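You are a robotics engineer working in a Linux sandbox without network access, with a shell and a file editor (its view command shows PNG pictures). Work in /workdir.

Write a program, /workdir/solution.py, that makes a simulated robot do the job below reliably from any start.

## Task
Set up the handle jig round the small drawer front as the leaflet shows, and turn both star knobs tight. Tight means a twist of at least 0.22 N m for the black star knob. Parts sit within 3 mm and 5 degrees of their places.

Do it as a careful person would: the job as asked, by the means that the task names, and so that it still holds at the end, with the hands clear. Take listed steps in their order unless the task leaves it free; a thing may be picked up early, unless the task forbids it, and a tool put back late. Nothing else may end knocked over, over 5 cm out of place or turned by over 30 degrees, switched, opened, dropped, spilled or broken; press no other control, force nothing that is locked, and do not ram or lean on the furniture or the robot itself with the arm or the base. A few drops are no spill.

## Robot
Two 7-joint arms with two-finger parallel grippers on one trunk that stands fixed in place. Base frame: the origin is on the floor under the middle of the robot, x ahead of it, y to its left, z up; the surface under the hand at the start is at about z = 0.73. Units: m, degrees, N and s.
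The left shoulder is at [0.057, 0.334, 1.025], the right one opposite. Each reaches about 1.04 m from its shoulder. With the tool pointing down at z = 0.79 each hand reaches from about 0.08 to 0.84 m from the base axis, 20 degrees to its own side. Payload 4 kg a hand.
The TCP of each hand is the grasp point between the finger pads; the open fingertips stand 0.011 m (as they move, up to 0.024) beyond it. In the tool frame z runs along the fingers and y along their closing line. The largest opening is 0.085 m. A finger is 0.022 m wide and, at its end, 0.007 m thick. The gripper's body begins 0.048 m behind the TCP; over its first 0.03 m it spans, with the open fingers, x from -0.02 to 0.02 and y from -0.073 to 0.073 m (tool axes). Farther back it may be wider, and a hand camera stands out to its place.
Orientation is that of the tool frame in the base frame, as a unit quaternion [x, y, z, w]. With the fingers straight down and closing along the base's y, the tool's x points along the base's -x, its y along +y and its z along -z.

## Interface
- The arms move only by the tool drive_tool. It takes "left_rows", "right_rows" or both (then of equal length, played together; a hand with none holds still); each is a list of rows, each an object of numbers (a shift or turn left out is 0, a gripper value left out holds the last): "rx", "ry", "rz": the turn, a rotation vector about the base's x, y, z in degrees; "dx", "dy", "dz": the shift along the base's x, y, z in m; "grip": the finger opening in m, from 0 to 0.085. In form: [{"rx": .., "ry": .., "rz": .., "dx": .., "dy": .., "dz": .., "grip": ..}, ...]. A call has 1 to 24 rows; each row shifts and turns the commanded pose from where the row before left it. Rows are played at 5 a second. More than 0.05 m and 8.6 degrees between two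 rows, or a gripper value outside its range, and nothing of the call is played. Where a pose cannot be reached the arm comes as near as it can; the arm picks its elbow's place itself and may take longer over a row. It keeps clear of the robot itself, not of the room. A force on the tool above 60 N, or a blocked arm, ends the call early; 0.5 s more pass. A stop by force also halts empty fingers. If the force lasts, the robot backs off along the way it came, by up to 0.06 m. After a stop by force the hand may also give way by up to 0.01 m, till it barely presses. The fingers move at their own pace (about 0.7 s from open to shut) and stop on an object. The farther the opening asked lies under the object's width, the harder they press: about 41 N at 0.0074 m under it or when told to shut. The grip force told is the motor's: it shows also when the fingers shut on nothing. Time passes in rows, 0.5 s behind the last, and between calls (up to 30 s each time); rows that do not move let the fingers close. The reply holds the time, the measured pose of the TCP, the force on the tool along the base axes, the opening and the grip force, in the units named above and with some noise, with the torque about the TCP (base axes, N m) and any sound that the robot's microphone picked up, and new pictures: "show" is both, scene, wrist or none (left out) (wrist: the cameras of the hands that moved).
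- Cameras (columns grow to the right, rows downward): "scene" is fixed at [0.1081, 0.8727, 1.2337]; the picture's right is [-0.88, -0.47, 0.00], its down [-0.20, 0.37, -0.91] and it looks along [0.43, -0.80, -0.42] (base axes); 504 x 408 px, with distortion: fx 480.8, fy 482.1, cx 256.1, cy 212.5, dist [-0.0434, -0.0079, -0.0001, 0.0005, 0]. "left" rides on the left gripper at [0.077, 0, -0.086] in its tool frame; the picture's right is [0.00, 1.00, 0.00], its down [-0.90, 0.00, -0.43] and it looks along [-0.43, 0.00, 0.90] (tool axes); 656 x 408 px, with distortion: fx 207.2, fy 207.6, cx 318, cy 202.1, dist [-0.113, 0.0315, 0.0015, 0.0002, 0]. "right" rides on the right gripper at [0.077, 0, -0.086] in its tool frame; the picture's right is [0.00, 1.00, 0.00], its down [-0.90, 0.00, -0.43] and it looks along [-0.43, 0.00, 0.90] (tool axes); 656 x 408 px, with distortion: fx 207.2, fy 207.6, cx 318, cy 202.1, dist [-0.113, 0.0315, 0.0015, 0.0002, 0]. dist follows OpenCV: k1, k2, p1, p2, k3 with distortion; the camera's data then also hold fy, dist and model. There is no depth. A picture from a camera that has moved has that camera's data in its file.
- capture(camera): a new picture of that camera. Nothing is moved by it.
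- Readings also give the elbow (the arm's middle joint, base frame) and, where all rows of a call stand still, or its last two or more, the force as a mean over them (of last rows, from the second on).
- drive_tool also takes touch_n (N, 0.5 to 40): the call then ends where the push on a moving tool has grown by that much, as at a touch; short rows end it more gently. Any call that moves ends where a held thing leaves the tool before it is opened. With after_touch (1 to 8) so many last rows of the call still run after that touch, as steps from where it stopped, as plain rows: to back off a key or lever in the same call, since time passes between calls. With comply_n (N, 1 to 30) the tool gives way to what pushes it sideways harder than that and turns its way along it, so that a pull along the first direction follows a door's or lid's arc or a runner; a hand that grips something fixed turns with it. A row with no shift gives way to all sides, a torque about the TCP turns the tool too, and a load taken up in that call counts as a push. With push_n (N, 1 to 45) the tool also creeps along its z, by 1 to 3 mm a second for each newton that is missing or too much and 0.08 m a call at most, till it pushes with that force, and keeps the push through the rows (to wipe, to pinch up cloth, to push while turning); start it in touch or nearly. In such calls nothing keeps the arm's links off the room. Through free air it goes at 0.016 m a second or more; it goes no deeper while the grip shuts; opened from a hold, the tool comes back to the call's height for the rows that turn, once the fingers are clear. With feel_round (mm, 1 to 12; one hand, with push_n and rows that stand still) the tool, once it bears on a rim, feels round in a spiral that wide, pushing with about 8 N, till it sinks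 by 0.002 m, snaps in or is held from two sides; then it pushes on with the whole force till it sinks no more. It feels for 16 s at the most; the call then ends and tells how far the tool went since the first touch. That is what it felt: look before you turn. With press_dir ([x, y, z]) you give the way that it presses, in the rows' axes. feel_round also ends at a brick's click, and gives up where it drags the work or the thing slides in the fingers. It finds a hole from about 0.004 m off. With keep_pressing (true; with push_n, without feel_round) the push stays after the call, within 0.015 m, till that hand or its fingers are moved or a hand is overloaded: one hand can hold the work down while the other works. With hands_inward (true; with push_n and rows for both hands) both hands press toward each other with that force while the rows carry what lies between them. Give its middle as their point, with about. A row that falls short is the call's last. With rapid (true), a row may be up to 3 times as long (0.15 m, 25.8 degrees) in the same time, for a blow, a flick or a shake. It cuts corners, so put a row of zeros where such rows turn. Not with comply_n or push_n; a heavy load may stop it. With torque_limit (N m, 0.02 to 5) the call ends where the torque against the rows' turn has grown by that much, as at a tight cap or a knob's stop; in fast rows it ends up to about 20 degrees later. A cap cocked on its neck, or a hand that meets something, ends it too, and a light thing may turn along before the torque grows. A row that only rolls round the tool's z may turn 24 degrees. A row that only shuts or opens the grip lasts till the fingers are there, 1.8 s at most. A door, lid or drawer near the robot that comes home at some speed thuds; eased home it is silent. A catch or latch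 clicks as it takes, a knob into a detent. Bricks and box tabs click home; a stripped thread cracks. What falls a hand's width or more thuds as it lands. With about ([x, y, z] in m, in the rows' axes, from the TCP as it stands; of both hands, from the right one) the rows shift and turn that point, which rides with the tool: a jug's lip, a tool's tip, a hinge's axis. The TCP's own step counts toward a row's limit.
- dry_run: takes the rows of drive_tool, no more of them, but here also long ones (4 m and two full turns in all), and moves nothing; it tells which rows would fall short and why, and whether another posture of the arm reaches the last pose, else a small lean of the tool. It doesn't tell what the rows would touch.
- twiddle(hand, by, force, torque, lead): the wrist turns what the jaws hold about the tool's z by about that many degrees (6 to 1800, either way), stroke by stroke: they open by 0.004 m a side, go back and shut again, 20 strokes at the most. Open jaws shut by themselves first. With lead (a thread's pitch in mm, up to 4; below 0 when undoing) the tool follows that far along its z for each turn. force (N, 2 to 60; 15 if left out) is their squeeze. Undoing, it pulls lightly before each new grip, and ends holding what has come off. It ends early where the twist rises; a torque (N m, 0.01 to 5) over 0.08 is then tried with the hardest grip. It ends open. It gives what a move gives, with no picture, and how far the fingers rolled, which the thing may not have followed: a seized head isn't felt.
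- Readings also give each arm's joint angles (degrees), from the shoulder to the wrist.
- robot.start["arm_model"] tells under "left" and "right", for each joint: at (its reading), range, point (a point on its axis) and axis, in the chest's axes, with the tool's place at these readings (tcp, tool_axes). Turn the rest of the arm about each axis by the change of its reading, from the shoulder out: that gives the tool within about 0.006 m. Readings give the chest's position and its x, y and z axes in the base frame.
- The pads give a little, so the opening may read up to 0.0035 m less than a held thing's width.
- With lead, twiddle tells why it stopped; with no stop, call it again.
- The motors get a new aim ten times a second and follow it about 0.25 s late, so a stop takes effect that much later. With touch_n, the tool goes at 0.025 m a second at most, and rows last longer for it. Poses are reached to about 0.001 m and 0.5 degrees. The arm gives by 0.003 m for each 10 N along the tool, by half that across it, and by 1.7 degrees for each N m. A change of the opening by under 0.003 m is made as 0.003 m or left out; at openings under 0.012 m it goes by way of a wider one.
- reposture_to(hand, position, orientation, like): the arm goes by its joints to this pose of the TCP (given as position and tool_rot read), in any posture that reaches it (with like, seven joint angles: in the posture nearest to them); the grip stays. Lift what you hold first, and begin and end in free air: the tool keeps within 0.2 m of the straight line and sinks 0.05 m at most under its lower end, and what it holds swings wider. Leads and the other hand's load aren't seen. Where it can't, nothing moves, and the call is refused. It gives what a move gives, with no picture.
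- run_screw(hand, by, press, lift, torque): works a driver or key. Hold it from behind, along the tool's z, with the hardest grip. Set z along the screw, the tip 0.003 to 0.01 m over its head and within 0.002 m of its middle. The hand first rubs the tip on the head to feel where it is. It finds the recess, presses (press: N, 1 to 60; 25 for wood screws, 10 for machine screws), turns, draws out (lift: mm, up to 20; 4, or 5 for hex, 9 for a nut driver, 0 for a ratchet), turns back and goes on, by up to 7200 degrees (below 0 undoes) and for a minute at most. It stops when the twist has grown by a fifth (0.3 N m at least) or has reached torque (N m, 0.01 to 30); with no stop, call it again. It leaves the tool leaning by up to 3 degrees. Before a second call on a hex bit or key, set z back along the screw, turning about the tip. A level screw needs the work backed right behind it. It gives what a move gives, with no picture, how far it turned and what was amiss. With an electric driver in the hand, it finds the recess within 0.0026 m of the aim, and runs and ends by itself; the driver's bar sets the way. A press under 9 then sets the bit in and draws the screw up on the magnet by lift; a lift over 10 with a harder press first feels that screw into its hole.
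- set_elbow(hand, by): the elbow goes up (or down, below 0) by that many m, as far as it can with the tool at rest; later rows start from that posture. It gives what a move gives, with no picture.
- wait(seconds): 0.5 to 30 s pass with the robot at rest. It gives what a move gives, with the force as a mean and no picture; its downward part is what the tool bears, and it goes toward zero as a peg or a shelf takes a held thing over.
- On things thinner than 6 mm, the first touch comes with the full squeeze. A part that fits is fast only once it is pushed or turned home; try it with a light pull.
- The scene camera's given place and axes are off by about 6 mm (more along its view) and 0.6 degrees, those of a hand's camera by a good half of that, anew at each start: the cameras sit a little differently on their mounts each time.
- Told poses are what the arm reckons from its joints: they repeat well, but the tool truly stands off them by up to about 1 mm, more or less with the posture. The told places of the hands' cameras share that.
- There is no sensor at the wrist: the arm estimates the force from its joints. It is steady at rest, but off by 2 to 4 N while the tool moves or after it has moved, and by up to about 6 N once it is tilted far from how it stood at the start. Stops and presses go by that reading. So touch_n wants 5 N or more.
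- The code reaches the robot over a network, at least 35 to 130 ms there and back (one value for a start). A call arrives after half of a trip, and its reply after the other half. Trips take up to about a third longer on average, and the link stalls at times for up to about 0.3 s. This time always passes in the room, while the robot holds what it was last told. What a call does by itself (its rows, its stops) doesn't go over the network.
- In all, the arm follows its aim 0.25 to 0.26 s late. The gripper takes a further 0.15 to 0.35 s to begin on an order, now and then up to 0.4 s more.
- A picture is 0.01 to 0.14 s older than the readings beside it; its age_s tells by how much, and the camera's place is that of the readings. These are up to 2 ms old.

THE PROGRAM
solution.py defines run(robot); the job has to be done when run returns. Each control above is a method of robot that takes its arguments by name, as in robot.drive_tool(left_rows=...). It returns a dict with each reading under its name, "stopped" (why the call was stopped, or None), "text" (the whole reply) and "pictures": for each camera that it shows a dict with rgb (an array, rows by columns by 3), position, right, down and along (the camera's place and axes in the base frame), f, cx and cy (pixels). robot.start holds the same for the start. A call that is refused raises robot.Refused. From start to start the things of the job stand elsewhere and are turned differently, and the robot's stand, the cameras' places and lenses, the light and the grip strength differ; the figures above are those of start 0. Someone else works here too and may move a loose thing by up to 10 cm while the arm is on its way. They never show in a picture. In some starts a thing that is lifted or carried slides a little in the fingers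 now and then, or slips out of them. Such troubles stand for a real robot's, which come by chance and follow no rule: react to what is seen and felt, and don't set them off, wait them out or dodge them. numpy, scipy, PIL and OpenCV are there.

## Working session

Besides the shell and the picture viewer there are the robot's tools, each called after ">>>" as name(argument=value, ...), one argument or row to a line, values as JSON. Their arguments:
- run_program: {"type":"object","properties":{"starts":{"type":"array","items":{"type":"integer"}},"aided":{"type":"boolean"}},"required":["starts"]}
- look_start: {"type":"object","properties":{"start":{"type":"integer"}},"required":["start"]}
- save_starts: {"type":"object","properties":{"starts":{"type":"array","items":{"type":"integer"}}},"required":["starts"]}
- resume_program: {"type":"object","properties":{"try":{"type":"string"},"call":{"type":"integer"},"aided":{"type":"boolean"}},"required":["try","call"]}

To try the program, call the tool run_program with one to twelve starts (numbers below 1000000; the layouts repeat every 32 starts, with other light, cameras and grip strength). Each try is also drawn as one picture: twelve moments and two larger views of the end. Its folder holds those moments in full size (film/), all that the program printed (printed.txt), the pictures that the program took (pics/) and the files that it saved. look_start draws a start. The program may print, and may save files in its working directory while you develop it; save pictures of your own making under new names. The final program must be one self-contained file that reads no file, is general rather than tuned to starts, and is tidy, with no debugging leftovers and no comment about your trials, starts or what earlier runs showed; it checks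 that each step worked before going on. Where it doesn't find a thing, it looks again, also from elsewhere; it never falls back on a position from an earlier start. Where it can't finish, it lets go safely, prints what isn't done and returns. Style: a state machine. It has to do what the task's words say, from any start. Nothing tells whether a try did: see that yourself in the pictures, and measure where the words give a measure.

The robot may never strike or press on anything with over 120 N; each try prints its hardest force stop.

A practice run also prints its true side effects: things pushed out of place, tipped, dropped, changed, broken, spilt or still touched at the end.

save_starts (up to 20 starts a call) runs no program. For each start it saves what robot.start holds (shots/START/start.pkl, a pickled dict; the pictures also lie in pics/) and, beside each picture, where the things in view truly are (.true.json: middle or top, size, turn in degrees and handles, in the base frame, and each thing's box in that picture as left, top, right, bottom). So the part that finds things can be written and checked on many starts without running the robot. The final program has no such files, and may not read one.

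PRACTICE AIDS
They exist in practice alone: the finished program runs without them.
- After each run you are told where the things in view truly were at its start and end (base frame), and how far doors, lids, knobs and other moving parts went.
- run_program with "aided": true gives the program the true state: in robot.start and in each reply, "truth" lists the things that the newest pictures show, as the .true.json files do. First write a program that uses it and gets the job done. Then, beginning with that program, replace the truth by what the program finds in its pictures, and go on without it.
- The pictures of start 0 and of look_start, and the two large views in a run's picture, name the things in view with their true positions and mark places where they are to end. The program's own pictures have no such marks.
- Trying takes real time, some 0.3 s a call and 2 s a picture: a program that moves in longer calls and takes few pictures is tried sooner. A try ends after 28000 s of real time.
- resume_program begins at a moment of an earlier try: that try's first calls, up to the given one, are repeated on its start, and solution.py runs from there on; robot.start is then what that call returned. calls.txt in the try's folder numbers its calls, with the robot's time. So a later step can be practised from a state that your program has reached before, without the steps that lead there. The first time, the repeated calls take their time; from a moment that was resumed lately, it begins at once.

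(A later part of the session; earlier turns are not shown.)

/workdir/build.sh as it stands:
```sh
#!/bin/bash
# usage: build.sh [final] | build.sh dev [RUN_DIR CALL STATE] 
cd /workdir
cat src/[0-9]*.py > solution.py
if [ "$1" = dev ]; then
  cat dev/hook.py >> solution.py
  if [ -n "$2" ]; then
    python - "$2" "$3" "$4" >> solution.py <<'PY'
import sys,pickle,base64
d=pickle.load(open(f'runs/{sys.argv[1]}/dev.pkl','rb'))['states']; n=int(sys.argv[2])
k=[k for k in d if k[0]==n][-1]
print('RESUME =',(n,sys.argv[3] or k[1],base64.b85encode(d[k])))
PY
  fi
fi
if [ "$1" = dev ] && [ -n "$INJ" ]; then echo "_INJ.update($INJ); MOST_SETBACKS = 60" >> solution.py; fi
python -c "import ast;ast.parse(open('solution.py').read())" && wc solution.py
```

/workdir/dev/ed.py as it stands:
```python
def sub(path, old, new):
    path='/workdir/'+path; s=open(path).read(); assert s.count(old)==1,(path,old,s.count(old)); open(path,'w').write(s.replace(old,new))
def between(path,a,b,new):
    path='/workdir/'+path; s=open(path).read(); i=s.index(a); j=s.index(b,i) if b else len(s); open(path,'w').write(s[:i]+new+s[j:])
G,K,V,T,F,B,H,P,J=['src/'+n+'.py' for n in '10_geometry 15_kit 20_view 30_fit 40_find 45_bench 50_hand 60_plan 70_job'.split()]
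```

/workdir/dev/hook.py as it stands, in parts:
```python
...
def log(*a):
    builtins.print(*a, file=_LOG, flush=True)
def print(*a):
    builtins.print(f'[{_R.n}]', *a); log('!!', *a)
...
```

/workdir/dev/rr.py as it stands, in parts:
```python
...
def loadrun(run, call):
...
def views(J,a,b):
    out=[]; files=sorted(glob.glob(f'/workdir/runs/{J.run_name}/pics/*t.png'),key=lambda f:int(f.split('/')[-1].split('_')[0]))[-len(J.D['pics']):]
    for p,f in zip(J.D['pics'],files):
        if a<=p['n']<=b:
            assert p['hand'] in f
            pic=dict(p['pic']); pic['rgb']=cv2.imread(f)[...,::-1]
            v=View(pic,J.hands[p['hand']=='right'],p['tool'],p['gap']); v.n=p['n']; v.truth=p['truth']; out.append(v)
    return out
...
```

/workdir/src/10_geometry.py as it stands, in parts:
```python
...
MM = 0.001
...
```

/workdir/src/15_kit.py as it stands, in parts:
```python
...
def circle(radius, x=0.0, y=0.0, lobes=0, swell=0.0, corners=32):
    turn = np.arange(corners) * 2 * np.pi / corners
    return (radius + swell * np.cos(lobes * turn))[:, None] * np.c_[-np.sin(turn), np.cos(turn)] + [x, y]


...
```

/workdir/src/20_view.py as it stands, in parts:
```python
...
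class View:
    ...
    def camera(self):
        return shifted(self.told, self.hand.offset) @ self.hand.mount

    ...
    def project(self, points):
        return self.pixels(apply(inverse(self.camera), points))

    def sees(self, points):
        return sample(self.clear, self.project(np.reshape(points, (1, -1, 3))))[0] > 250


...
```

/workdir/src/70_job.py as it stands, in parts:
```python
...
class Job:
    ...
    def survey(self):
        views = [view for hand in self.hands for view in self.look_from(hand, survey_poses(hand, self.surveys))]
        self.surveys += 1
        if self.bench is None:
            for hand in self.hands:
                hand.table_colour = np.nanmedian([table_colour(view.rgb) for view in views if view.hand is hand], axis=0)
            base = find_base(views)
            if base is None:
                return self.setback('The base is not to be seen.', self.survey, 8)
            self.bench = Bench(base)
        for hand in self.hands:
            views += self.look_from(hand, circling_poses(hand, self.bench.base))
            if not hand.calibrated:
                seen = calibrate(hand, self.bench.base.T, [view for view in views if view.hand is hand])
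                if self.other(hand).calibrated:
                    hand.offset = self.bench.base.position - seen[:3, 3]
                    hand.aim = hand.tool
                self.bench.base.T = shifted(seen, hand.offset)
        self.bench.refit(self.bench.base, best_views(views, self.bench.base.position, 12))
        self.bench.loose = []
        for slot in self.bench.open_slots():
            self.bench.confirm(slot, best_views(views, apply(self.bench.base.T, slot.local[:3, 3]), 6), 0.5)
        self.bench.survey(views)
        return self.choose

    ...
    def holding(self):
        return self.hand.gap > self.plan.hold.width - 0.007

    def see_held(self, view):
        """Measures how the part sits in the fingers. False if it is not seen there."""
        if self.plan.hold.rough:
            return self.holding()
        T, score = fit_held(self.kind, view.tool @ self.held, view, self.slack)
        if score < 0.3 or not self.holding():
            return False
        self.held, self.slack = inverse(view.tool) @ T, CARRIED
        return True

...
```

```bash
cd /workdir && grep -h -B2 -A3 "feel_round" runs/022_start36/log.txt | cut -c1-330 | head -30
```

```text
  113 t219 l 1  [629.2  63.9 806.8] [ 0.1  0.2 69.6] F[2.8 0.2 0.4] g19.9 E[ 373  173 1259]  
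  114 t222 l 15 {'touch_n': 7.0} [629.1  65.2 796.5] [ 0.2  0.3 69.6] F[2.6 1.6 0.2] g19.9 E[ 376  174 1253] stopped in row 9 (left hand): the force on the tool changed by as much as was asked; the commanded pose now lies on the row's line, as far along as the tool got 
  115 t231 l 2 {'push_n': 12, 'feel_round': 5, 'press_dir': [0, 0, -1]} [627.4  65.6 781.3] [-0.4 -2.2 70. ] F[2.9 1.9 0.5] g19.9 E[ 371  174 1260] stopped in row 2 (left hand): it sank and bears again, or is held from two sides; the commanded pose is now the measured one 
== release @115 424s
  116 t232 l 2  [627.4  65.6 781.3] [-0.4 -2.2 70. ] F[2.6 1.2 0.2] g26.9 E[ 371  174 1260]  
  117 t234 l 4  [627.5  65.5 826.3] [-0.4 -2.4 70. ] F[0.6 0.  1.1] g26.9 E[ 360  182 1280]  
--
  131 t256 l 1  [629.5 -44.5 806.3] [ 0.1  0.3 58.2] F[ 2.2 -0.8 -0.5] g19.9 E[ 380  122 1203]  
  132 t258 l 14 {'touch_n': 7.0} [629.4 -45.  797.4] [ 0.2  0.4 58.2] F[ 0.5 -0.5  0.5] g19.9 E[ 382  122 1199] stopped in row 8 (left hand): the force on the tool changed by as much as was asked; the commanded pose now lies on the row's line, as far along as the tool got 
  133 t267 l 2 {'push_n': 12, 'feel_round': 5, 'press_dir': [0, 0, -1]} [627.2 -44.5 781.7] [-0.8 -1.9 58.8] F[2.9 0.2 0.6] g19.9 E[ 377  124 1210] stopped in row 2 (left hand): it sank and bears again, or is held from two sides; the commanded pose is now the measured one 
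== release @133 446s
  134 t268 l 2  [627.1 -44.5 781.7] [-0.8 -1.9 58.8] F[2.7 0.5 0.5] g26.9 E[ 377  124 1210]  
  135 t270 l 4  [626.7 -44.1 826.4] [-0.8 -1.9 58.8] F[1.8 1.  1. ] g26.9 E[ 368  130 1229]  
--
  264 t508 l 1  [589.9  12.5 827.9] [-15.   -0.1  89.7] F[ 2.4 -0.1 -2. ] g40.1 E[ 348  196 1300]  
  265 t510 l 18 {'touch_n': 7.0} [590.3  11.8 821.3] [-15.   -0.   89.7] F[ 2.6  0.3 -0.7] g40.1 E[ 352  197 1297] stopped in row 7 (left hand): the force on the tool changed by as much as was asked; the commanded pose now lies on the row's line, as far along as the tool got 
  266 t517 l 2 {'push_n': 12, 'feel_round': 5, 'press_dir': [0, 0, -1]} [590.   14.2 796.9] [-13.8  -0.   90.3] F[2.3 0.5 0.6] g40.1 E[ 360  191 1285] stopped in row 2 (left hand): it sank and bears again, or is held from two sides; the commanded pose is now the measured one 
== release @266 595s
  267 t518 l 2  [590.   14.1 796.8] [-13.8  -0.   90.3] F[2.1 0.2 0.3] g47.5 E[ 360  190 1284]  
  268 t520 l 4  [590.1  14.  841.8] [-13.8  -0.   90.3] F[ 2.8 -1.3  0.5] g47.5 E[ 343  197 1304]  
--
  336 t647 l 1  [591.2 -57.3 828. ] [  0.2   0.  -85.5] F[ 2.3 -1.2 -0.4] g19.9 E[ 302   40 1212]  
  337 t649 l 11 {'touch_n': 7.0} [591.2 -56.4 823.2] [  0.2   0.  -85.5] F[ 2.8 -0.9 -0.3] g19.9 E[ 302   39 1210] stopped in row 6 (left hand): the force on the tool changed by as much as was asked; the commanded pose now lies on the row's line, as far along as the tool got 
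  338 t652 l 2 {'push_n': 12, 'feel_round': 5, 'press_dir': [0, 0, -1]} [591.1 -56.7 813.5] [ -0.3   0.2 -85.7] F[2.8 0.2 1.1] g19.9 E[ 305   39 1207] stopped in row 2 (left hand): it sank and bears again, or is held from two sides; the commanded pose is now the measured one 
== release @338 691s
  339 t653 l 2  [591.1 -56.7 813.5] [ -0.3   0.2 -85.7] F[ 3.1 -0.3  0.9] g27.1 E[ 305   39 1207]  
  340 t655 l 4  [592.  -56.6 858.8] [ -0.2   0.2 -85.5] F[ 0.2 -1.2 -0.5] g27.1 E[ 302   50 1224]  
```

```bash
cd /workdir && python - <<'E'
exec(open('dev/ed.py').read())
sub(J,"if score < 0.3 or not self.holding():","if score < (0.2 if self.plan.then else 0.3) or not self.holding():")
sub(J,"slot.local[:3, 3]), 6), 0.5)","slot.local[:3, 3]), 6), 0.4)")
E
INJ="p=0.3" ./build.sh dev
```

```text
  1919  12318 100052 solution.py
```

>>> run_program(
  starts=[42,43,44,45,46,47,49,50,51,53],
  aided=true,
)

```text
start 42: the program ran to its end; ended at 2504 s after 1206 calls; force stops 0; side effects: none; picture: runs/023_start42/film.png
truly, at the start (base frame, m): brass dog middle [0.437, 0.37, 0.747], turned 60.0 degrees; brass dog middle [0.453, 0.457, 0.747], turned -109.0 degrees; brass dog middle [0.879, 0.305, 0.747], turned 90.0 degrees; brass dog middle [0.443, 0.28, 0.747], turned 128.0 degrees; silver drill bush middle [0.476, 0.22, 0.741], turned -171.0 degrees; silver drill bush middle [0.49, 0.051, 0.741], turned -23.0 degrees; black drill bush middle [0.654, 0.247, 0.741], turned 38.0 degrees; small drawer front middle [0.467, -0.247, 0.739], turned 100.0 degrees; dowelled fence middle [0.716, -0.326, 0.746], turned -10.0 degrees; red guide bar middle [0.721, 0.057, 0.746], turned -90.0 degrees; spacer block middle [0.67, -0.222, 0.739],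 turned -85.0 degrees; thick washer middle [0.735, 0.355, 0.766], turned -90.0 degrees; spacer block middle [0.825, -0.236, 0.739], turned -166.0 degrees; thick washer middle [0.735, 0.295, 0.766], turned -90.0 degrees; black star knob middle [0.736, -0.149, 0.74], turned 97.0 degrees; black star knob middle [0.753, -0.265, 0.74], turned 82.0 degrees
truly, at the end (base frame, m): brass dog middle [0.629, 0.115, 0.753], turned 31.0 degrees; brass dog middle [0.629, 0.005, 0.753], turned 22.0 degrees; silver drill bush middle [0.591, 0.125, 0.785], turned -175.0 degrees; silver drill bush middle [0.591, -0.003, 0.785], turned -63.0 degrees; black drill bush middle [0.591, 0.061, 0.785], turned 14.0 degrees; small drawer front middle [0.59, 0.06, 0.763], turned 90.0 degrees; dowelled fence middle [0.552, 0.06, 0.756], turned 90.0 degrees; red guide bar middle [0.591, 0.061, 0.779], turned -90.0 degrees; spacer block middle [0.59, -0.064, 0.763], turned -90.0 degrees; thick washer middle [0.59, -0.064, 0.786], turned -103.0 degrees; spacer block middle [0.589, 0.186, 0.763], turned -90.0 degrees; black star knob middle [0.59, 0.185, 0.799], turned 142.0 degrees; black star knob middle [0.59, -0.065, 0.799], turned 80.0 degrees; brass knob middle [0.51, 0.485, 0.753], turned 90.0 degrees; dark drawer middle [0.53, 0.553, 0.774], turned -90.0 degrees; brass knob middle [0.56, 0.485, 0.753], turned 90.0 degrees
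[148] The brass dog was not held as it should be.
[430] The silver bush was not held as it should be.
[578] The washer was not held as it should be.
[699] The fingers met something above the washer.
[806] The fingers did not close on the washer.
[911] The fingers did not close on the washer.
[1014] The fingers met something above the washer.
[1206] The jig is set up and both knobs are tight.
1206 calls, 425 pics, 2092s

start 43: the program ran to its end; ended at 1459 s after 641 calls; force stops 0; side effects: none; picture: runs/023_start43/film.png
truly, at the start (base frame, m): brass dog middle [0.411, 0.121, 0.747], turned 52.0 degrees; brass dog middle [0.477, 0.057, 0.747], turned -151.0 degrees; brass dog middle [0.312, 0.264, 0.747], turned 29.0 degrees; brass dog middle [0.728, 0.416, 0.747], turned 125.0 degrees; silver drill bush middle [0.476, 0.146, 0.741], turned 32.0 degrees; silver drill bush middle [0.492, 0.101, 0.741], turned -153.0 degrees; black drill bush middle [0.45, 0.212, 0.741], turned 151.0 degrees; small drawer front middle [0.448, -0.16, 0.739], turned 165.0 degrees; dowelled fence middle [0.859, -0.206, 0.746], turned -110.0 degrees; red guide bar middle [0.725, 0.06, 0.746], turned -90.0 degrees; spacer block middle [0.61, -0.114, 0.739], turned -69.0 degrees; thick washer middle [0.735, 0.355, 0.766], turned -90.0 degrees; spacer block middle [0.525, -0.368, 0.739], turned 176.0 degrees; thick washer middle [0.735, 0.295, 0.766], turned -90.0 degrees; black star knob middle [0.704, -0.17, 0.74], turned 156.0 degrees; black star knob middle [0.74, -0.262, 0.74], turned 122.0 degrees
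truly, at the end (base frame, m): brass dog middle [0.629, 0.006, 0.753], turned -150.0 degrees; brass dog middle [0.629, 0.115, 0.753], turned 100.0 degrees; silver drill bush middle [0.591, 0.124, 0.785], turned 46.0 degrees; silver drill bush middle [0.591, -0.004, 0.785], turned -171.0 degrees; black drill bush middle [0.591, 0.06, 0.785], turned 145.0 degrees; small drawer front middle [0.589, 0.06, 0.763], turned 90.0 degrees; dowelled fence middle [0.551, 0.06, 0.756], turned -90.0 degrees; red guide bar middle [0.591, 0.06, 0.779], turned -90.0 degrees; spacer block middle [0.591, -0.066, 0.763], turned -90.0 degrees; thick washer middle [0.59, 0.185, 0.786], turned -105.0 degrees; spacer block middle [0.589, 0.184, 0.763], turned 90.0 degrees; thick washer middle [0.59, -0.065, 0.786], turned -120.0 degrees; black star knob middle [0.59, -0.065, 0.799], turned 151.0 degrees; black star knob middle [0.59, 0.185, 0.799], turned 152.0 degrees; brass knob middle [0.51, 0.485, 0.753], turned 90.0 degrees; dark drawer middle [0.53, 0.553, 0.774], turned -90.0 degrees
[219] The spacer block was not held as it should be.
[402] The silver bush was not held as it should be.
[641] The jig is set up and both knobs are tight.
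641 calls, 212 pics, 1213s

start 44: the program ran to its end; ended at 1958 s after 909 calls; force stops 0; side effects: none; picture: runs/023_start44/film.png
truly, at the start (base frame, m): brass dog middle [0.495, 0.328, 0.747], turned 54.0 degrees; brass dog middle [0.47, 0.039, 0.747], turned -84.0 degrees; brass dog middle [0.442, 0.195, 0.747], turned 80.0 degrees; brass dog middle [0.73, 0.334, 0.747], turned -13.0 degrees; silver drill bush middle [0.507, 0.107, 0.741], turned 79.0 degrees; silver drill bush middle [0.453, -0.037, 0.741], turned 24.0 degrees; black drill bush middle [0.697, 0.157, 0.741], turned -106.0 degrees; small drawer front middle [0.357, -0.191, 0.739], turned -52.0 degrees; dowelled fence middle [0.802, -0.385, 0.746], turned 84.0 degrees; red guide bar middle [0.725, -0.04, 0.746], turned -90.0 degrees; spacer block middle [0.483, -0.227, 0.739], turned 132.0 degrees; thick washer middle [0.735, 0.255, 0.766], turned -90.0 degrees; spacer block middle [0.645, -0.383, 0.739], turned 139.0 degrees; thick washer middle [0.735, 0.195, 0.766], turned -90.0 degrees; black star knob middle [0.7, -0.276, 0.74], turned 68.0 degrees; black star knob middle [0.722, -0.353, 0.74], turned 115.0 degrees
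truly, at the end (base frame, m): brass dog middle [0.629, -0.094, 0.753], turned -21.0 degrees; brass dog middle [0.629, 0.015, 0.753], turned -102.0 degrees; silver drill bush middle [0.589, -0.105, 0.785], turned 52.0 degrees; silver drill bush middle [0.589, 0.023, 0.785], turned 38.0 degrees; black drill bush middle [0.589, -0.04, 0.785], turned -129.0 degrees; small drawer front middle [0.591, -0.04, 0.763], turned -90.0 degrees; dowelled fence middle [0.551, -0.04, 0.756], turned -90.0 degrees; red guide bar middle [0.589, -0.041, 0.779], turned -90.0 degrees; spacer block middle [0.59, -0.165, 0.763], turned -180.0 degrees; thick washer middle [0.59, -0.165, 0.786], turned 141.0 degrees; spacer block middle [0.59, 0.086, 0.763], turned 90.0 degrees; black star knob middle [0.59, -0.165, 0.799], turned 80.0 degrees; black star knob middle [0.59, 0.085, 0.799], turned 152.0 degrees; brass knob middle [0.51, 0.385, 0.753], turned 90.0 degrees; dark drawer middle [0.53, 0.453, 0.774], turned -90.0 degrees; brass knob middle [0.56, 0.385, 0.753], turned 90.0 degrees
[161] The fingers did not close on the brass dog.
[293] The fence was not held as it should be.
[493] The spacer block was not held as it should be.
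[701] The washer was not held as it should be.
[909] The jig is set up and both knobs are tight.
909 calls, 298 pics, 1541s

start 45: the program ran to its end; ended at 3133 s after 1499 calls; force stops 0; side effects: none; picture: runs/023_start45/film.png
truly, at the start (base frame, m): brass dog middle [0.376, 0.327, 0.747], turned 87.0 degrees; brass dog middle [0.475, 0.252, 0.747], turned -131.0 degrees; brass dog middle [0.609, 0.393, 0.747], turned -139.0 degrees; brass dog middle [0.46, 0.005, 0.747], turned 146.0 degrees; silver drill bush middle [0.748, 0.447, 0.741], turned -76.0 degrees; silver drill bush middle [0.556, 0.444, 0.741], turned 155.0 degrees; black drill bush middle [0.463, 0.146, 0.741], turned 112.0 degrees; small drawer front middle [0.424, -0.215, 0.739], turned 158.0 degrees; dowelled fence middle [0.603, -0.21, 0.749], turned -90.0 degrees; red guide bar middle [0.725, 0.06, 0.746], turned -90.0 degrees; spacer block middle [0.448, 0.089, 0.739], turned -165.0 degrees; thick washer middle [0.735, 0.355, 0.766], turned -90.0 degrees; spacer block middle [0.66, -0.168, 0.739], turned 163.0 degrees; thick washer middle [0.735, 0.295, 0.766], turned -90.0 degrees; black star knob middle [0.724, -0.176, 0.74], turned 85.0 degrees; black star knob middle [0.786, -0.229, 0.74], turned 122.0 degrees
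truly, at the end (base frame, m): brass dog middle [0.628, 0.115, 0.753], turned -170.0 degrees; brass dog middle [0.629, 0.005, 0.753], turned 158.0 degrees; silver drill bush middle [0.589, -0.003, 0.785], turned 16.0 degrees; silver drill bush middle [0.589, 0.125, 0.785], turned 123.0 degrees; black drill bush middle [0.589, 0.06, 0.785], turned 137.0 degrees; small drawer front middle [0.591, 0.06, 0.763], turned 90.0 degrees; dowelled fence middle [0.551, 0.06, 0.756], turned -90.0 degrees; red guide bar middle [0.589, 0.061, 0.779], turned -90.0 degrees; spacer block middle [0.591, 0.185, 0.763], turned 90.0 degrees; spacer block middle [0.59, -0.066, 0.763], turned 90.0 degrees; thick washer middle [0.59, -0.065, 0.786], turned -122.0 degrees; black star knob middle [0.59, 0.185, 0.799], turned 80.0 degrees; black star knob middle [0.59, -0.065, 0.799], turned 80.0 degrees; brass knob middle [0.51, 0.485, 0.753], turned 90.0 degrees; dark drawer middle [0.53, 0.553, 0.774], turned -90.0 degrees; brass knob middle [0.61, 0.485, 0.753], turned 90.0 degrees
[147] The brass dog was not held as it should be.
[327] The drawer front was not held as it should be.
[425] Things round the drawer front are not where they were.
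[556] The spacer block was not held as it should be.
[710] The guide bar was not held as it should be.
[835] The black bush was not held as it should be.
[967] The silver bush was not held as it should be.
[1077] The black bush was not held as it should be.
[1222] The silver bush has been moved to where there is more room.
[1307] The star knob was not held as it should be.
[1499] The jig is set up and both knobs are tight.
1499 calls, 517 pics, 2599s

start 46: the program ran to its end; ended at 1793 s after 761 calls; force stops 0; side effects: none; picture: runs/023_start46/film.png
truly, at the start (base frame, m): brass dog middle [0.609, 0.42, 0.747], turned -48.0 degrees; brass dog middle [0.745, 0.418, 0.747], turned 174.0 degrees; brass dog middle [0.386, 0.279, 0.747], turned -100.0 degrees; brass dog middle [0.415, 0.195, 0.747], turned -65.0 degrees; silver drill bush middle [0.542, 0.054, 0.741], turned 104.0 degrees; silver drill bush middle [0.847, 0.403, 0.741], turned -139.0 degrees; black drill bush middle [0.515, 0.432, 0.741], turned 102.0 degrees; small drawer front middle [0.584, -0.203, 0.739], turned -89.0 degrees; dowelled fence middle [0.76, -0.34, 0.746], turned 150.0 degrees; red guide bar middle [0.771, 0.084, 0.746], turned 84.0 degrees; spacer block middle [0.482, -0.162, 0.739], turned 21.0 degrees; thick washer middle [0.785, 0.355, 0.766], turned -90.0 degrees; spacer block middle [0.404, -0.149, 0.739], turned 142.0 degrees; thick washer middle [0.785, 0.295, 0.766], turned -90.0 degrees; black star knob middle [0.801, -0.176, 0.74], turned 97.0 degrees; black star knob middle [0.727, -0.216, 0.74], turned 114.0 degrees
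truly, at the end (base frame, m): brass dog middle [0.679, 0.115, 0.753], turned 142.0 degrees; brass dog middle [0.679, 0.006, 0.753], turned -69.0 degrees; silver drill bush middle [0.64, -0.004, 0.785], turned 101.0 degrees; silver drill bush middle [0.64, 0.124, 0.785], turned -164.0 degrees; black drill bush middle [0.639, 0.06, 0.785], turned 72.0 degrees; small drawer front middle [0.639, 0.06, 0.763], turned -90.0 degrees; dowelled fence middle [0.601, 0.06, 0.756], turned 90.0 degrees; red guide bar middle [0.64, 0.06, 0.779], turned 90.0 degrees; spacer block middle [0.64, 0.185, 0.763], turned 0.0 degrees; black star knob middle [0.64, 0.185, 0.799], turned 153.0 degrees; black star knob middle [0.64, -0.065, 0.799], turned 84.0 degrees; brass knob middle [0.56, 0.485, 0.753], turned 90.0 degrees; dark drawer middle [0.58, 0.553, 0.774], turned -90.0 degrees; brass knob middle [0.61, 0.485, 0.753], turned 90.0 degrees; brass knob middle [0.66, 0.485, 0.753], turned 90.0 degrees; pale drawer middle [0.67, 0.553, 0.774], turned -90.0 degrees
[197] The drawer front was not held as it should be.
[324] The spacer block was not held as it should be.
[547] The washer was not held as it should be.
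[761] The jig is set up and both knobs are tight.
761 calls, 255 pics, 1622s

start 47: the program ran to its end; ended at 2099 s after 986 calls; force stops 0; side effects: none; picture: runs/023_start47/film.png
truly, at the start (base frame, m): brass dog middle [0.481, 0.112, 0.747], turned 48.0 degrees; brass dog middle [0.45, -0.043, 0.747], turned 2.0 degrees; brass dog middle [0.464, 0.276, 0.747], turned -16.0 degrees; brass dog middle [0.633, 0.313, 0.747], turned 92.0 degrees; silver drill bush middle [0.505, 0.013, 0.741], turned 69.0 degrees; silver drill bush middle [0.458, 0.233, 0.741], turned 146.0 degrees; black drill bush middle [0.8, 0.228, 0.741], turned -5.0 degrees; small drawer front middle [0.437, -0.316, 0.739], turned 30.0 degrees; dowelled fence middle [0.603, -0.31, 0.749], turned -90.0 degrees; red guide bar middle [0.725, -0.04, 0.746], turned -90.0 degrees; spacer block middle [0.443, -0.168, 0.739], turned 93.0 degrees; thick washer middle [0.735, 0.255, 0.766], turned -90.0 degrees; spacer block middle [0.719, -0.287, 0.739], turned -155.0 degrees; thick washer middle [0.735, 0.195, 0.766], turned -90.0 degrees; black star knob middle [0.707, -0.222, 0.74], turned 91.0 degrees; black star knob middle [0.707, -0.361, 0.74], turned 90.0 degrees
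truly, at the end (base frame, m): brass dog middle [0.629, 0.015, 0.753], turned 31.0 degrees; brass dog middle [0.629, -0.095, 0.753], turned -9.0 degrees; silver drill bush middle [0.589, -0.104, 0.785], turned 52.0 degrees; silver drill bush middle [0.589, 0.024, 0.785], turned 147.0 degrees; black drill bush middle [0.59, -0.04, 0.785], turned -51.0 degrees; small drawer front middle [0.59, -0.041, 0.763], turned 90.0 degrees; dowelled fence middle [0.551, -0.04, 0.756], turned -90.0 degrees; red guide bar middle [0.589, -0.04, 0.779], turned -90.0 degrees; spacer block middle [0.59, -0.164, 0.763], turned 89.0 degrees; thick washer middle [0.59, -0.164, 0.786], turned -162.0 degrees; spacer block middle [0.591, 0.084, 0.763], turned -90.0 degrees; black star knob middle [0.59, -0.165, 0.799], turned 77.0 degrees; black star knob middle [0.59, 0.085, 0.799], turned 80.0 degrees; brass knob middle [0.51, 0.385, 0.753], turned 90.0 degrees; dark drawer middle [0.53, 0.453, 0.774], turned -90.0 degrees; brass knob middle [0.56, 0.385, 0.753], turned 90.0 degrees
[167] The brass dog was not held as it should be.
[369] The guide bar was not held as it should be.
[497] The silver bush was not held as it should be.
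[628] The black bush was not held as it should be.
[798] The washer was not held as it should be.
[986] The jig is set up and both knobs are tight.
986 calls, 340 pics, 1710s

start 49: the program ran to its end; ended at 1929 s after 847 calls; force stops 0; side effects: none; picture: runs/023_start49/film.png
truly, at the start (base frame, m): brass dog middle [0.344, 0.079, 0.747], turned 97.0 degrees; brass dog middle [0.393, 0.102, 0.747], turned 134.0 degrees; brass dog middle [0.464, 0.415, 0.747], turned -58.0 degrees; brass dog middle [0.414, 0.408, 0.747], turned 16.0 degrees; silver drill bush middle [0.487, 0.348, 0.741], turned -126.0 degrees; silver drill bush middle [0.525, 0.257, 0.741], turned 29.0 degrees; black drill bush middle [0.738, 0.421, 0.741], turned 170.0 degrees; small drawer front middle [0.532, -0.212, 0.739], turned -88.0 degrees; dowelled fence middle [0.749, -0.344, 0.746], turned -41.0 degrees; red guide bar middle [0.725, 0.06, 0.746], turned -90.0 degrees; spacer block middle [0.442, -0.009, 0.739], turned -142.0 degrees; thick washer middle [0.735, 0.355, 0.766], turned -90.0 degrees; spacer block middle [0.691, -0.22, 0.739], turned 3.0 degrees; thick washer middle [0.735, 0.295, 0.766], turned -90.0 degrees; black star knob middle [0.707, -0.153, 0.74], turned 76.0 degrees; black star knob middle [0.786, -0.226, 0.74], turned 88.0 degrees
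truly, at the end (base frame, m): brass dog middle [0.629, 0.005, 0.753], turned 114.0 degrees; brass dog middle [0.629, 0.115, 0.753], turned -97.0 degrees; silver drill bush middle [0.59, 0.123, 0.785], turned -153.0 degrees; silver drill bush middle [0.589, -0.005, 0.785], turned -155.0 degrees; black drill bush middle [0.59, 0.059, 0.785], turned 140.0 degrees; small drawer front middle [0.59, 0.059, 0.763], turned -91.0 degrees; dowelled fence middle [0.551, 0.06, 0.756], turned -90.0 degrees; red guide bar middle [0.589, 0.059, 0.779], turned -90.0 degrees; spacer block middle [0.591, -0.066, 0.763], turned -90.0 degrees; spacer block middle [0.59, 0.185, 0.763], turned 180.0 degrees; thick washer middle [0.59, -0.065, 0.786], turned 71.0 degrees; black star knob middle [0.59, -0.065, 0.799], turned 78.0 degrees; black star knob middle [0.59, 0.185, 0.799], turned 152.0 degrees; brass knob middle [0.51, 0.485, 0.753], turned 90.0 degrees; dark drawer middle [0.53, 0.553, 0.774], turned -90.0 degrees; brass knob middle [0.56, 0.485, 0.753], turned 90.0 degrees
[129] The brass dog was not held as it should be.
[275] The brass dog has been moved to where there is more room.
[382] The spacer block was not held as it should be.
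[499] The spacer block has been moved to where there is more room.
[639] The washer was not held as it should be.
[847] The jig is set up and both knobs are tight.
847 calls, 267 pics, 1560s

start 50: the program ran to its end; ended at 2481 s after 1113 calls; force stops 0; side effects: none; picture: runs/023_start50/film.png
truly, at the start (base frame, m): brass dog middle [0.485, 0.108, 0.747], turned 69.0 degrees; brass dog middle [0.507, 0.017, 0.747], turned 106.0 degrees; brass dog middle [0.681, 0.372, 0.747], turned 111.0 degrees; brass dog middle [0.728, 0.381, 0.747], turned 17.0 degrees; silver drill bush middle [0.702, 0.186, 0.741], turned -163.0 degrees; silver drill bush middle [0.537, 0.103, 0.741], turned -23.0 degrees; black drill bush middle [0.874, 0.277, 0.741], turned -143.0 degrees; small drawer front middle [0.484, -0.284, 0.739], turned -8.0 degrees; dowelled fence middle [0.563, -0.414, 0.746], turned -38.0 degrees; red guide bar middle [0.775, 0.01, 0.746], turned -90.0 degrees; spacer block middle [0.713, -0.219, 0.739], turned -56.0 degrees; thick washer middle [0.785, 0.305, 0.766], turned -90.0 degrees; spacer block middle [0.503, -0.173, 0.739], turned 81.0 degrees; thick washer middle [0.785, 0.245, 0.766], turned -90.0 degrees; black star knob middle [0.776, -0.172, 0.74], turned -178.0 degrees; black star knob middle [0.77, -0.355, 0.74], turned 114.0 degrees
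truly, at the end (base frame, m): brass dog middle [0.679, 0.065, 0.753], turned 115.0 degrees; brass dog middle [0.679, -0.045, 0.753], turned -40.0 degrees; silver drill bush middle [0.64, 0.075, 0.785], turned -176.0 degrees; silver drill bush middle [0.64, -0.053, 0.785], turned -52.0 degrees; black drill bush middle [0.64, 0.011, 0.785], turned -179.0 degrees; small drawer front middle [0.64, 0.01, 0.763], turned 90.0 degrees; dowelled fence middle [0.601, 0.01, 0.756], turned -90.0 degrees; red guide bar middle [0.64, 0.011, 0.779], turned -90.0 degrees; spacer block middle [0.64, 0.136, 0.763], turned -91.0 degrees; thick washer middle [0.64, -0.115, 0.786], turned -129.0 degrees; spacer block middle [0.64, -0.115, 0.763], turned 90.0 degrees; black star knob middle [0.64, 0.135, 0.799], turned -64.0 degrees; black star knob middle [0.64, -0.115, 0.799], turned 68.0 degrees; brass knob middle [0.56, 0.435, 0.753], turned 90.0 degrees; dark drawer middle [0.58, 0.503, 0.774], turned -90.0 degrees; brass knob middle [0.61, 0.435, 0.753], turned 90.0 degrees
[165] The brass dog was not held as it should be.
[296] The fence was not held as it should be.
[477] The spacer block was not held as it should be.
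[646] The silver bush was not held as it should be.
[775] The black bush was not held as it should be.
[903] The washer was not held as it should be.
[1113] The jig is set up and both knobs are tight.
1113 calls, 389 pics, 2045s

start 51: the program ran to its end; ended at 2256 s after 1024 calls; force stops 0; side effects: none; picture: runs/023_start51/film.png
truly, at the start (base frame, m): brass dog middle [0.408, 0.201, 0.747], turned -97.0 degrees; brass dog middle [0.465, 0.029, 0.747], turned 169.0 degrees; brass dog middle [0.808, 0.293, 0.747], turned -42.0 degrees; brass dog middle [0.445, -0.045, 0.747], turned 169.0 degrees; silver drill bush middle [0.504, 0.22, 0.741], turned 1.0 degrees; silver drill bush middle [0.501, 0.186, 0.741], turned 162.0 degrees; black drill bush middle [0.817, 0.35, 0.741], turned 151.0 degrees; small drawer front middle [0.462, -0.223, 0.739], turned 48.0 degrees; dowelled fence middle [0.603, -0.21, 0.749], turned -90.0 degrees; red guide bar middle [0.731, 0.093, 0.746], turned -89.0 degrees; spacer block middle [0.869, -0.281, 0.739], turned -106.0 degrees; thick washer middle [0.735, 0.355, 0.766], turned -90.0 degrees; spacer block middle [0.651, -0.147, 0.739], turned 90.0 degrees; thick washer middle [0.735, 0.295, 0.766], turned -90.0 degrees; black star knob middle [0.75, -0.172, 0.74], turned -38.0 degrees; black star knob middle [0.759, -0.288, 0.74], turned 114.0 degrees
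truly, at the end (base frame, m): brass dog middle [0.629, 0.005, 0.753], turned 164.0 degrees; brass dog middle [0.629, 0.115, 0.753], turned -173.0 degrees; silver drill bush middle [0.59, -0.005, 0.785], turned -96.0 degrees; silver drill bush middle [0.59, 0.123, 0.785], turned 163.0 degrees; black drill bush middle [0.59, 0.059, 0.785], turned 108.0 degrees; small drawer front middle [0.591, 0.06, 0.763], turned 90.0 degrees; dowelled fence middle [0.551, 0.06, 0.756], turned -90.0 degrees; red guide bar middle [0.59, 0.059, 0.779], turned -90.0 degrees; spacer block middle [0.591, 0.185, 0.763], turned 0.0 degrees; black star knob middle [0.59, 0.185, 0.799], turned 80.0 degrees; brass knob middle [0.51, 0.485, 0.753], turned 90.0 degrees; dark drawer middle [0.53, 0.553, 0.774], turned -90.0 degrees; brass knob middle [0.56, 0.485, 0.753], turned 90.0 degrees; brass knob middle [0.61, 0.485, 0.753], turned 90.0 degrees; pale drawer middle [0.62, 0.553, 0.774], turned -90.0 degrees; brass knob middle [0.66, 0.485, 0.753], turned 90.0 degrees
[149] The brass dog was not held as it should be.
[337] The spacer block was not held as it should be.
[514] The black bush was not held as it should be.
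[641] The silver bush was not held as it should be.
[854] The star knob was not held as it should be.
[1024] The jig is set up and both knobs are tight.
1024 calls, 342 pics, 1873s

start 53: the program ran to its end; ended at 1369 s after 727 calls; force stops 0; side effects: none; picture: runs/023_start53/film.png
truly, at the start (base frame, m): brass dog middle [0.46, 0.276, 0.747], turned -4.0 degrees; brass dog middle [0.822, 0.202, 0.747], turned 20.0 degrees; brass dog middle [0.428, 0.017, 0.747], turned -44.0 degrees; brass dog middle [0.793, 0.275, 0.747], turned 70.0 degrees; silver drill bush middle [0.68, 0.128, 0.741], turned 90.0 degrees; silver drill bush middle [0.49, -0.031, 0.741], turned 63.0 degrees; black drill bush middle [0.469, 0.224, 0.741], turned -176.0 degrees; small drawer front middle [0.388, -0.332, 0.739], turned -175.0 degrees; dowelled fence middle [0.378, -0.097, 0.746], turned 51.0 degrees; red guide bar middle [0.725, -0.04, 0.746], turned -90.0 degrees; spacer block middle [0.841, -0.4, 0.739], turned -34.0 degrees; thick washer middle [0.735, 0.255, 0.766], turned -90.0 degrees; spacer block middle [0.485, -0.257, 0.739], turned -47.0 degrees; thick washer middle [0.735, 0.195, 0.766], turned -90.0 degrees; black star knob middle [0.68, -0.298, 0.74], turned 114.0 degrees; black star knob middle [0.672, -0.371, 0.74], turned 70.0 degrees
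truly, at the end (base frame, m): brass dog middle [0.59, 0.056, 0.753], turned -10.0 degrees; brass dog middle [0.59, -0.136, 0.753], turned -178.0 degrees; brass dog middle [0.629, 0.015, 0.753], turned -54.0 degrees; brass dog middle [0.629, -0.095, 0.753], turned 33.0 degrees; silver drill bush middle [0.68, 0.128, 0.741], turned 90.0 degrees; silver drill bush middle [0.49, -0.031, 0.741], turned 63.0 degrees; black drill bush middle [0.469, 0.224, 0.741], turned -176.0 degrees; small drawer front middle [0.591, -0.039, 0.763], turned -89.0 degrees; dowelled fence middle [0.551, -0.04, 0.756], turned 90.0 degrees; red guide bar middle [0.679, -0.041, 0.748], turned -90.0 degrees; spacer block middle [0.59, 0.086, 0.763], turned 90.0 degrees; thick washer middle [0.735, 0.255, 0.766], turned -90.0 degrees; spacer block middle [0.59, -0.164, 0.763], turned 0.0 degrees; thick washer middle [0.735, 0.195, 0.766], turned -90.0 degrees; black star knob middle [0.68, -0.298, 0.74], turned 114.0 degrees; black star knob middle [0.672, -0.371, 0.74], turned 70.0 degrees
[174] The brass dog was not held as it should be.
[289] The brass dog has been moved to where there is more room.
[399] The spacer block was not held as it should be.
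[531] The guide bar was not held as it should be.
[630] No hand can take the guide bar.
[727] No hand can take the guide bar.
727 calls, 258 pics, 1270s
```

```bash
cd /workdir && echo 53; grep -E '^     guide bar|INJ' runs/023_start53/log.txt; echo 42; awk '/INJECTED washer/{f=1} f' runs/023_start42/log.txt | grep -E '^     washer|^!!|plan |refresh|touch_n' | head -40 | cut -c1-170; echo 44;  grep -B9 -m1 'did not close' runs/023_start44/log.txt | cut -c1-170; echo 45; grep -B9 '^!! The black bush' runs/023_start45/log.txt | tail -10 | cut -c1-170
```

```text
53
     guide bar 0.62 [724.9 -37.9 746.4] [ 0. -0.  0.]
!! INJECTED brass dog [653.9 -33.4 830.5]
     guide bar 0.68 [724.9 -38.1 746.7] [-0.1  0.   0. ]
!! INJECTED spacer block [ 668.1 -330.8  795.5]
     guide bar 0.67 [725.1 -37.9 746.4] [-0. -0.  0.]
!! INJECTED guide bar [590.7 -42.4 831.3]
     guide bar 0.52 [678.5 -38.9 747.7] [ 0.  40.6 -0. ]
     guide bar 0.52 [678.3 -39.  747.8] [ 0.2 40.6  0.1]
42
!! INJECTED washer [662.8 270.5 822.8]
!! The washer was not held as it should be.
     washer 0.83 [735.2 295.  766. ] [-0. -0.  0.]
     washer 0.82 [715.9 333.5 756.3] [ 0. -0.  0.]
   plan left washer cost 0.99 pick [735.2 295.  786.9] [ 0.  -0.  89.6] open 24/40 goal [590.2 184.8 787. ] [-67.4  -0.   -0.1] slot True drop 3.2
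   > refresh True 0.75 [735.  295.4 766. ] [-0. -0. -0.]
   plan left washer cost 0.98 pick [735.  295.4 786.8] [-0. -0. 62.] open 24/40 goal [590.2 184.8 787. ] [-142.4   -0.1    0. ] slot True drop 3.2
  681 t1248 l 12 {'touch_n': 7.0} [734.8 295.5 786.9] [ 0.1 -0.1 62.1] F[-1.4 -0.4 -1. ] g40.0 E[ 440  330 1203]  
  683 t1252 l 7 {'touch_n': 20} [734.9 295.7 817.7] [ 0.1 -0.1 62.1] F[-0.3 -1.2 -1.1] g23.7 E[ 435  332 1216]  
  688 t1259 l 11 {'touch_n': 7.0} [590.6 184.8 808.5] [-0.2  0.2 37.7] F[-1.6  1.  -0.5] g23.7 E[ 366  291 1309] stopped in row 11 (left hand): the force on the tool chan
   plan left washer cost 4.93 pick [715.6 334.  779.5] [-0.  -0.  99.5] open 24/40 goal [590.5 -65.1 787.3] [-110.3   -0.1   -0. ] slot True drop 0.6
   > refresh True 0.74 [715.6 333.9 756.2] [ 0. -0. -0.]
   plan left washer cost 4.84 pick [715.6 333.9 779.4] [ -0.   -0.  104.6] open 24/40 goal [590.5 -65.1 787.3] [-110.3   -0.1   -0. ] slot True drop 0.6
  698 t1276 l 12 {'touch_n': 7.0} [715.8 334.4 786.2] [  0.   -0.2 104.7] F[-2.1 -0.8  1.4] g40.3 E[ 430  331 1225] stopped in row 12 (left hand): the force on the tool c
!! The fingers met something above the washer.
     washer 0.80 [715.9 333.6 756.3] [-0. -0.  0.]
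   plan left washer cost 2.81 pick [715.9 333.6 778.7] [ 0.  -0.  75.1] open 24/40 goal [590.5 -65.2 787.2] [-141.1   -0.1    0. ] slot True drop 1.4
   > refresh True 0.74 [716.  334.  756.2] [-0. -0. -0.]
   plan left washer cost 4.83 pick [716.  334.  779.5] [-0.  -0.  75.5] open 24/40 goal [590.5 -65.2 787.2] [38.9  0.1  0. ] slot True drop 0.6
  803 t1461 l 12 {'touch_n': 7.0} [716.1 333.8 779.1] [-0.  -0.2 75.5] F[0.1 0.6 0.5] g40.0 E[ 430  353 1221]  
!! The fingers did not close on the washer.
     washer 0.82 [714.1 334.  756.2] [ 0. -0. -0.]
   plan left washer cost 4.93 pick [714.1 334.  779.5] [-0. -0. 41.] open 24/40 goal [590.5 -65.2 787.3] [-180.    -0.1    0.1] slot True drop 0.6
   > refresh True 0.76 [714.7 334.4 756.2] [ 0. -0.  0.]
   plan left washer cost 2.81 pick [714.7 334.4 778.7] [ 0.  -0.  35.7] open 24/40 goal [590.5 -65.2 787.3] [ 0.   0.1 -0.1] slot True drop 1.4
  908 t1640 l 12 {'touch_n': 7.0} [714.7 334.8 780.1] [-0.1 -0.1 35.7] F[-1.4  0.4  0.5] g40.0 E[ 429  363 1222]  
!! The fingers did not close on the washer.
     washer 0.81 [711.3 338.6 756.2] [-0. -0. -0.]
   plan left washer cost 2.94 pick [711.3 338.6 778.7] [ -0.  -0. 148.] open 24/40 goal [590.5 -65.1 787.3] [-75.8  -0.1  -0.1] slot True drop 1.4
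   > refresh True 0.75 [711.1 338.8 756.2] [-0. -0. -0.]
   plan left washer cost 4.85 pick [711.1 338.8 779.4] [ -0.   -0.  140.7] open 24/40 goal [590.5 -65.1 787.3] [-75.8  -0.1  -0.1] slot True drop 0.6
  1013 t1823 l 12 {'touch_n': 7.0} [711.8 339.1 793.4] [ -0.1   0.  140.8] F[-1.2 -0.9  0. ] g40.3 E[ 426  303 1230] stopped in row 11 (left hand): the force on the tool 
!! The fingers met something above the washer.
     washer 0.81 [711.4 338.8 756.2] [ 0. -0. -0.]
   plan left washer cost 5.01 pick [711.4 338.8 779.5] [ -0.   -0.  169.1] open 24/40 goal [590.5 -65.1 787.3] [-53.5   0.   -0.1] slot True drop 0.6
   > refresh True 0.75 [711.2 338.7 756.1] [ 0. -0. -0.]
   plan left washer cost 4.85 pick [711.2 338.7 779.4] [ -0.   -0.  172.1] open 24/40 goal [590.5 -65.1 787.3] [-38.5   0.   -0.1] slot True drop 0.6
  1114 t1994 l 12 {'touch_n': 7.0} [710.7 338.4 778.8] [  0.1  -0.  172.2] F[-1.9 -0.3 -0.1] g40.0 E[ 429  308 1225]  
  1116 t1997 l 7 {'touch_n': 20} [710.7 338.6 809.2] [  0.1  -0.1 172.2] F[-1.5 -0.9  0.5] g23.7 E[ 421  309 1238]  
  1121 t2006 l 11 {'touch_n': 7.0} [590.4 -64.6 809.3] [  0.1  -0.  141.6] F[-2.7  0.7  5. ] g23.7 E[ 348  103 1230]  
44
   > refresh True 0.62 [731.2 334.8 746.8] [-1.2 -0.   0. ]
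   plan left brass dog cost 1.03 pick [731.3 332.5 775. ] [ 7.5  0.4 93.2] open 20/36 goal [ 591.2 -135.5  753.5] [79.5  0.  -0. ] slot True drop 0.0
== grasp @156 275s
   > plan_route 5 z820
  157 t287 l 2  [731.1 333.1 820. ] [ 7.5  0.2 93.2] F[-0.1 -1.  -0.3] g35.5 E[ 433  318 1219]  
  158 t290 l 12 {'touch_n': 7.0} [731.3 332.8 775.1] [ 7.5  0.2 93. ] F[-0.7 -1.5  1.3] g35.5 E[ 442  319 1200]  
  159 t292 l 2  [731.1 332.8 776.2] [ 7.5  0.2 93. ] F[-0.6 -0.9  0.9] g0.0 E[ 442  318 1201]  
  160 t294 l 2  [731.1 332.8 776.2] [ 7.5  0.2 93. ] F[-0.5 -0.9  0.9] g35.9 E[ 442  318 1201]  
  161 t294 l 2  [731.8 331.7 821. ] [ 7.5  0.2 93.1] F[-0.9 -1.3 -0.3] g35.9 E[ 433  318 1219]  
!! The fingers did not close on the brass dog.
45
  1071 t1965 r 1 {'touch_n': 20} [490.6 110.9 764.2] [  0.2  -0.2 -20. ] F[ 0.4  0.5 -0.9] g14.1 E[ 357 -123 1239]  
  1072 t1966 r 4  [491.3 111.  781.8] [  0.2  -0.2 -20. ] F[-0.6 -0.3 -0.9] g25.6 E[ 354 -127 1247]  
!! INJECTED black bush [490.9 111.2 782.2]
  1073 t1967 r 2  [490.9 111.  811.6] [  0.1  -0.1 -20. ] F[0.1 0.8 0.3] g25.6 E[ 348 -132 1260]  
  1074 t1969 r 2  [491.  111.1 811.6] [  0.1  -0.1 -20. ] F[0.5 0.9 0.5] g0.0 E[ 347 -132 1260]  
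== recover @1074 1797s
  1075 t1971 r wait {'seconds': 1.5} [491.  111.1 811.6] [  0.1  -0.1 -20. ] F[0.3 1.  0.4] g0.0 E[ 347 -132 1260]  
  1076 t1972 r 2  [490.9 111.1 811.6] [  0.1  -0.1 -20. ] F[0.5 0.8 0.5] g25.0 E[ 347 -132 1260]  
  1077 t1974 r 4  [490.6 110.6 856.5] [  0.1  -0.1 -20. ] F[-0.3 -0.2 -0.3] g25.0 E[ 338 -141 1278]  
!! The black bush was not held as it should be.
```

View /workdir/runs/023_start53/film.png

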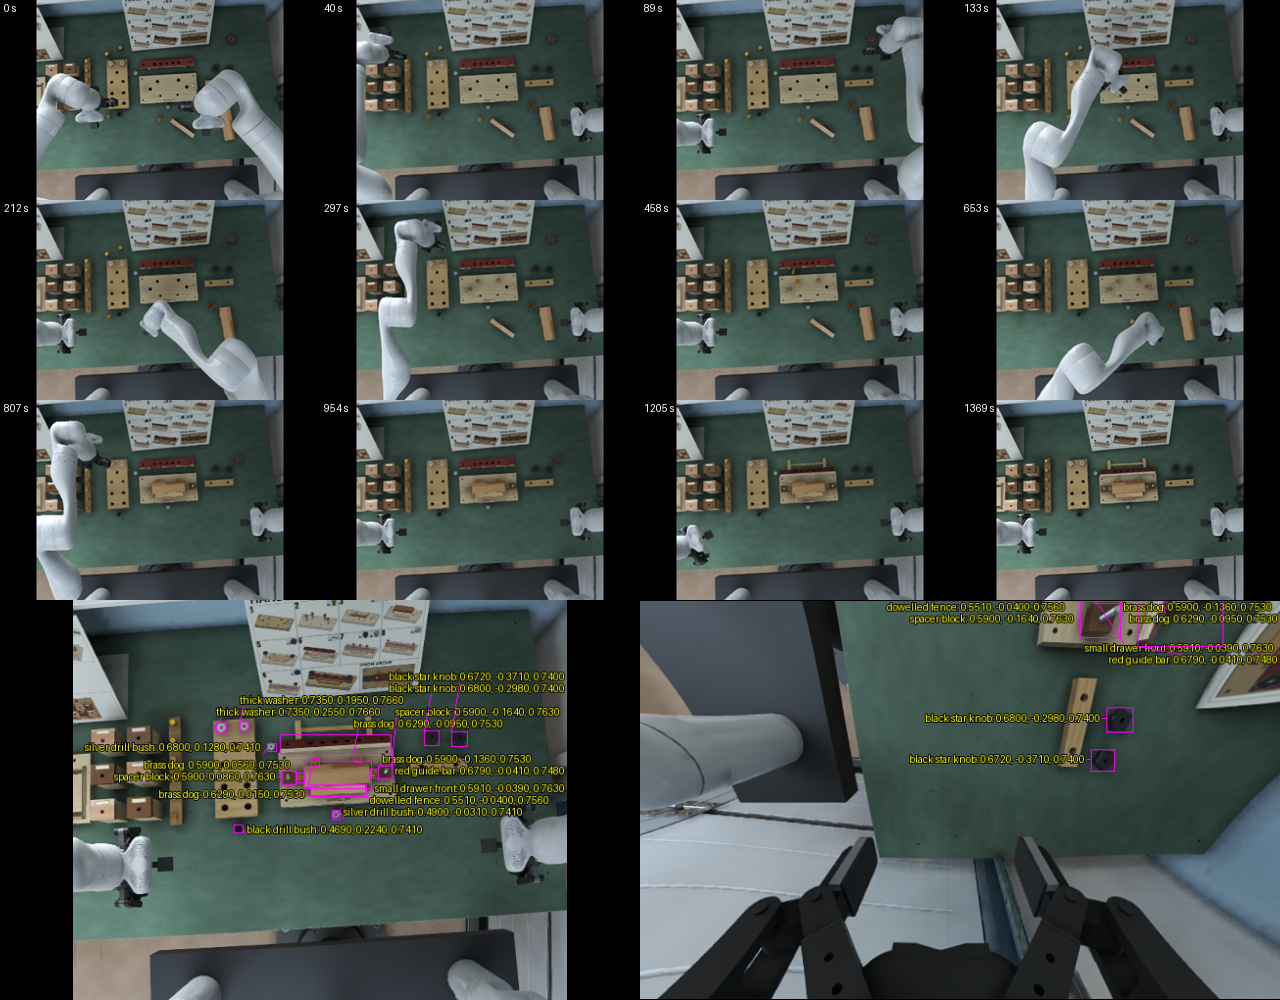

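```bash
cd /workdir && python - <<'E'
import glob,re,numpy as np
for f in sorted(glob.glob('runs/0[12]*/log.txt')):
    L=open(f).read().split('\n')
    for i,l in enumerate(L):
        if 'left the tool' in l and not any('INJ' in x for x in L[i-1:i+2]):
            p=[x for x in L[:i] if 'plan ' in x][-1]; st=[x for x in L[:i] if x.startswith('==')][-1]
            lift=[x for x in L[:i+1] if "'touch_n': 20" in x]
            T=lambda s:int(s.split()[1][1:]); P=lambda s:np.array(re.findall(r'\[([^\]]*)\]',s.split('}')[-1].split(' F[')[0])[0].split(),float)
            try: print(f.split('/')[1],p.split('cost')[0][8:],st.split()[1],'dt',T(l)-T(lift[-1]),'moved',(P(l)-P(lift[-1])).round(),re.findall(r'row \d+',l),l.split()[3])
            except Exception as e: print(f,e)
E
```

```text
runs/014_start2/log.txt list index out of range
runs/014_start4/log.txt list index out of range
runs/014_start4/log.txt list index out of range
runs/017_start3/log.txt list index out of range
runs/017_start7/log.txt list index out of range
runs/017_start7/log.txt list index out of range
018_start10 left black bush  carry dt 2 moved [ -8. -24.  52.] ['row 3', 'row 3'] 10
018_start10 left star knob  carry dt 2 moved [-16.  34.  33.] ['row 4', 'row 4'] 19
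018_start17 right fence  grasp dt 0 moved [0. 0. 0.] ['row 7', 'row 7'] 7
021_start22 left brass dog  align dt 4 moved [ 185. -401.    4.] ['row 1', 'row 1'] 1
021_start26 left brass dog  carry dt 5 moved [ 107. -412.   42.] ['row 18', 'row 18'] 19
022_start16 left brass dog  grasp dt 0 moved [ 0. -0.  0.] ['row 1', 'row 1'] 1
023_start42 left washer  grasp dt 211 moved [-18.  38. -36.] ['row 2', 'row 2'] 2
023_start45 left black bush  carry dt 2 moved [ 64. -44.  29.] ['row 5', 'row 5'] 7
023_start46 right drawer front  carry dt 3 moved [ 27. 131.  48.] ['row 7', 'row 7'] 12
```

```bash
cd /workdir && python - <<'E'
exec(open('/workdir/dev/why.py').read())
J=loadrun('023_start42',800); V=views(J,699,800)
P=np.array([.735,.355,.765]); B=[v for v in V if v.sees(P)[0]]
B=sorted(B,key=lambda v:np.linalg.norm(v.camera[:3,3]-P))[:6]
ims=[]
for v in B:
    u=v.project(P); r=30; s=6; M=np.array([[s,0,-s*(u[0]-r)],[0,s,-s*(u[1]-r)]],float); im=cv2.warpAffine(v.rgb,M,(2*r*s,2*r*s),flags=cv2.INTER_CUBIC)
    for rad,z in ((4,.771),(7,.764),(7,.754)):
        for p in v.project(np.c_[circle(rad*MM,.735,.355,corners=12),np.full(12,z)]): cv2.circle(im,tuple((M@np.r_[p,1]).astype(int).tolist()),1,(255,0,255),-1)
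    ims.append(im)
cv2.imwrite('v/o.png',np.vstack([np.hstack(ims[:3]),np.hstack(ims[3:])])[...,::-1])
E
```

```text
(no output)
```

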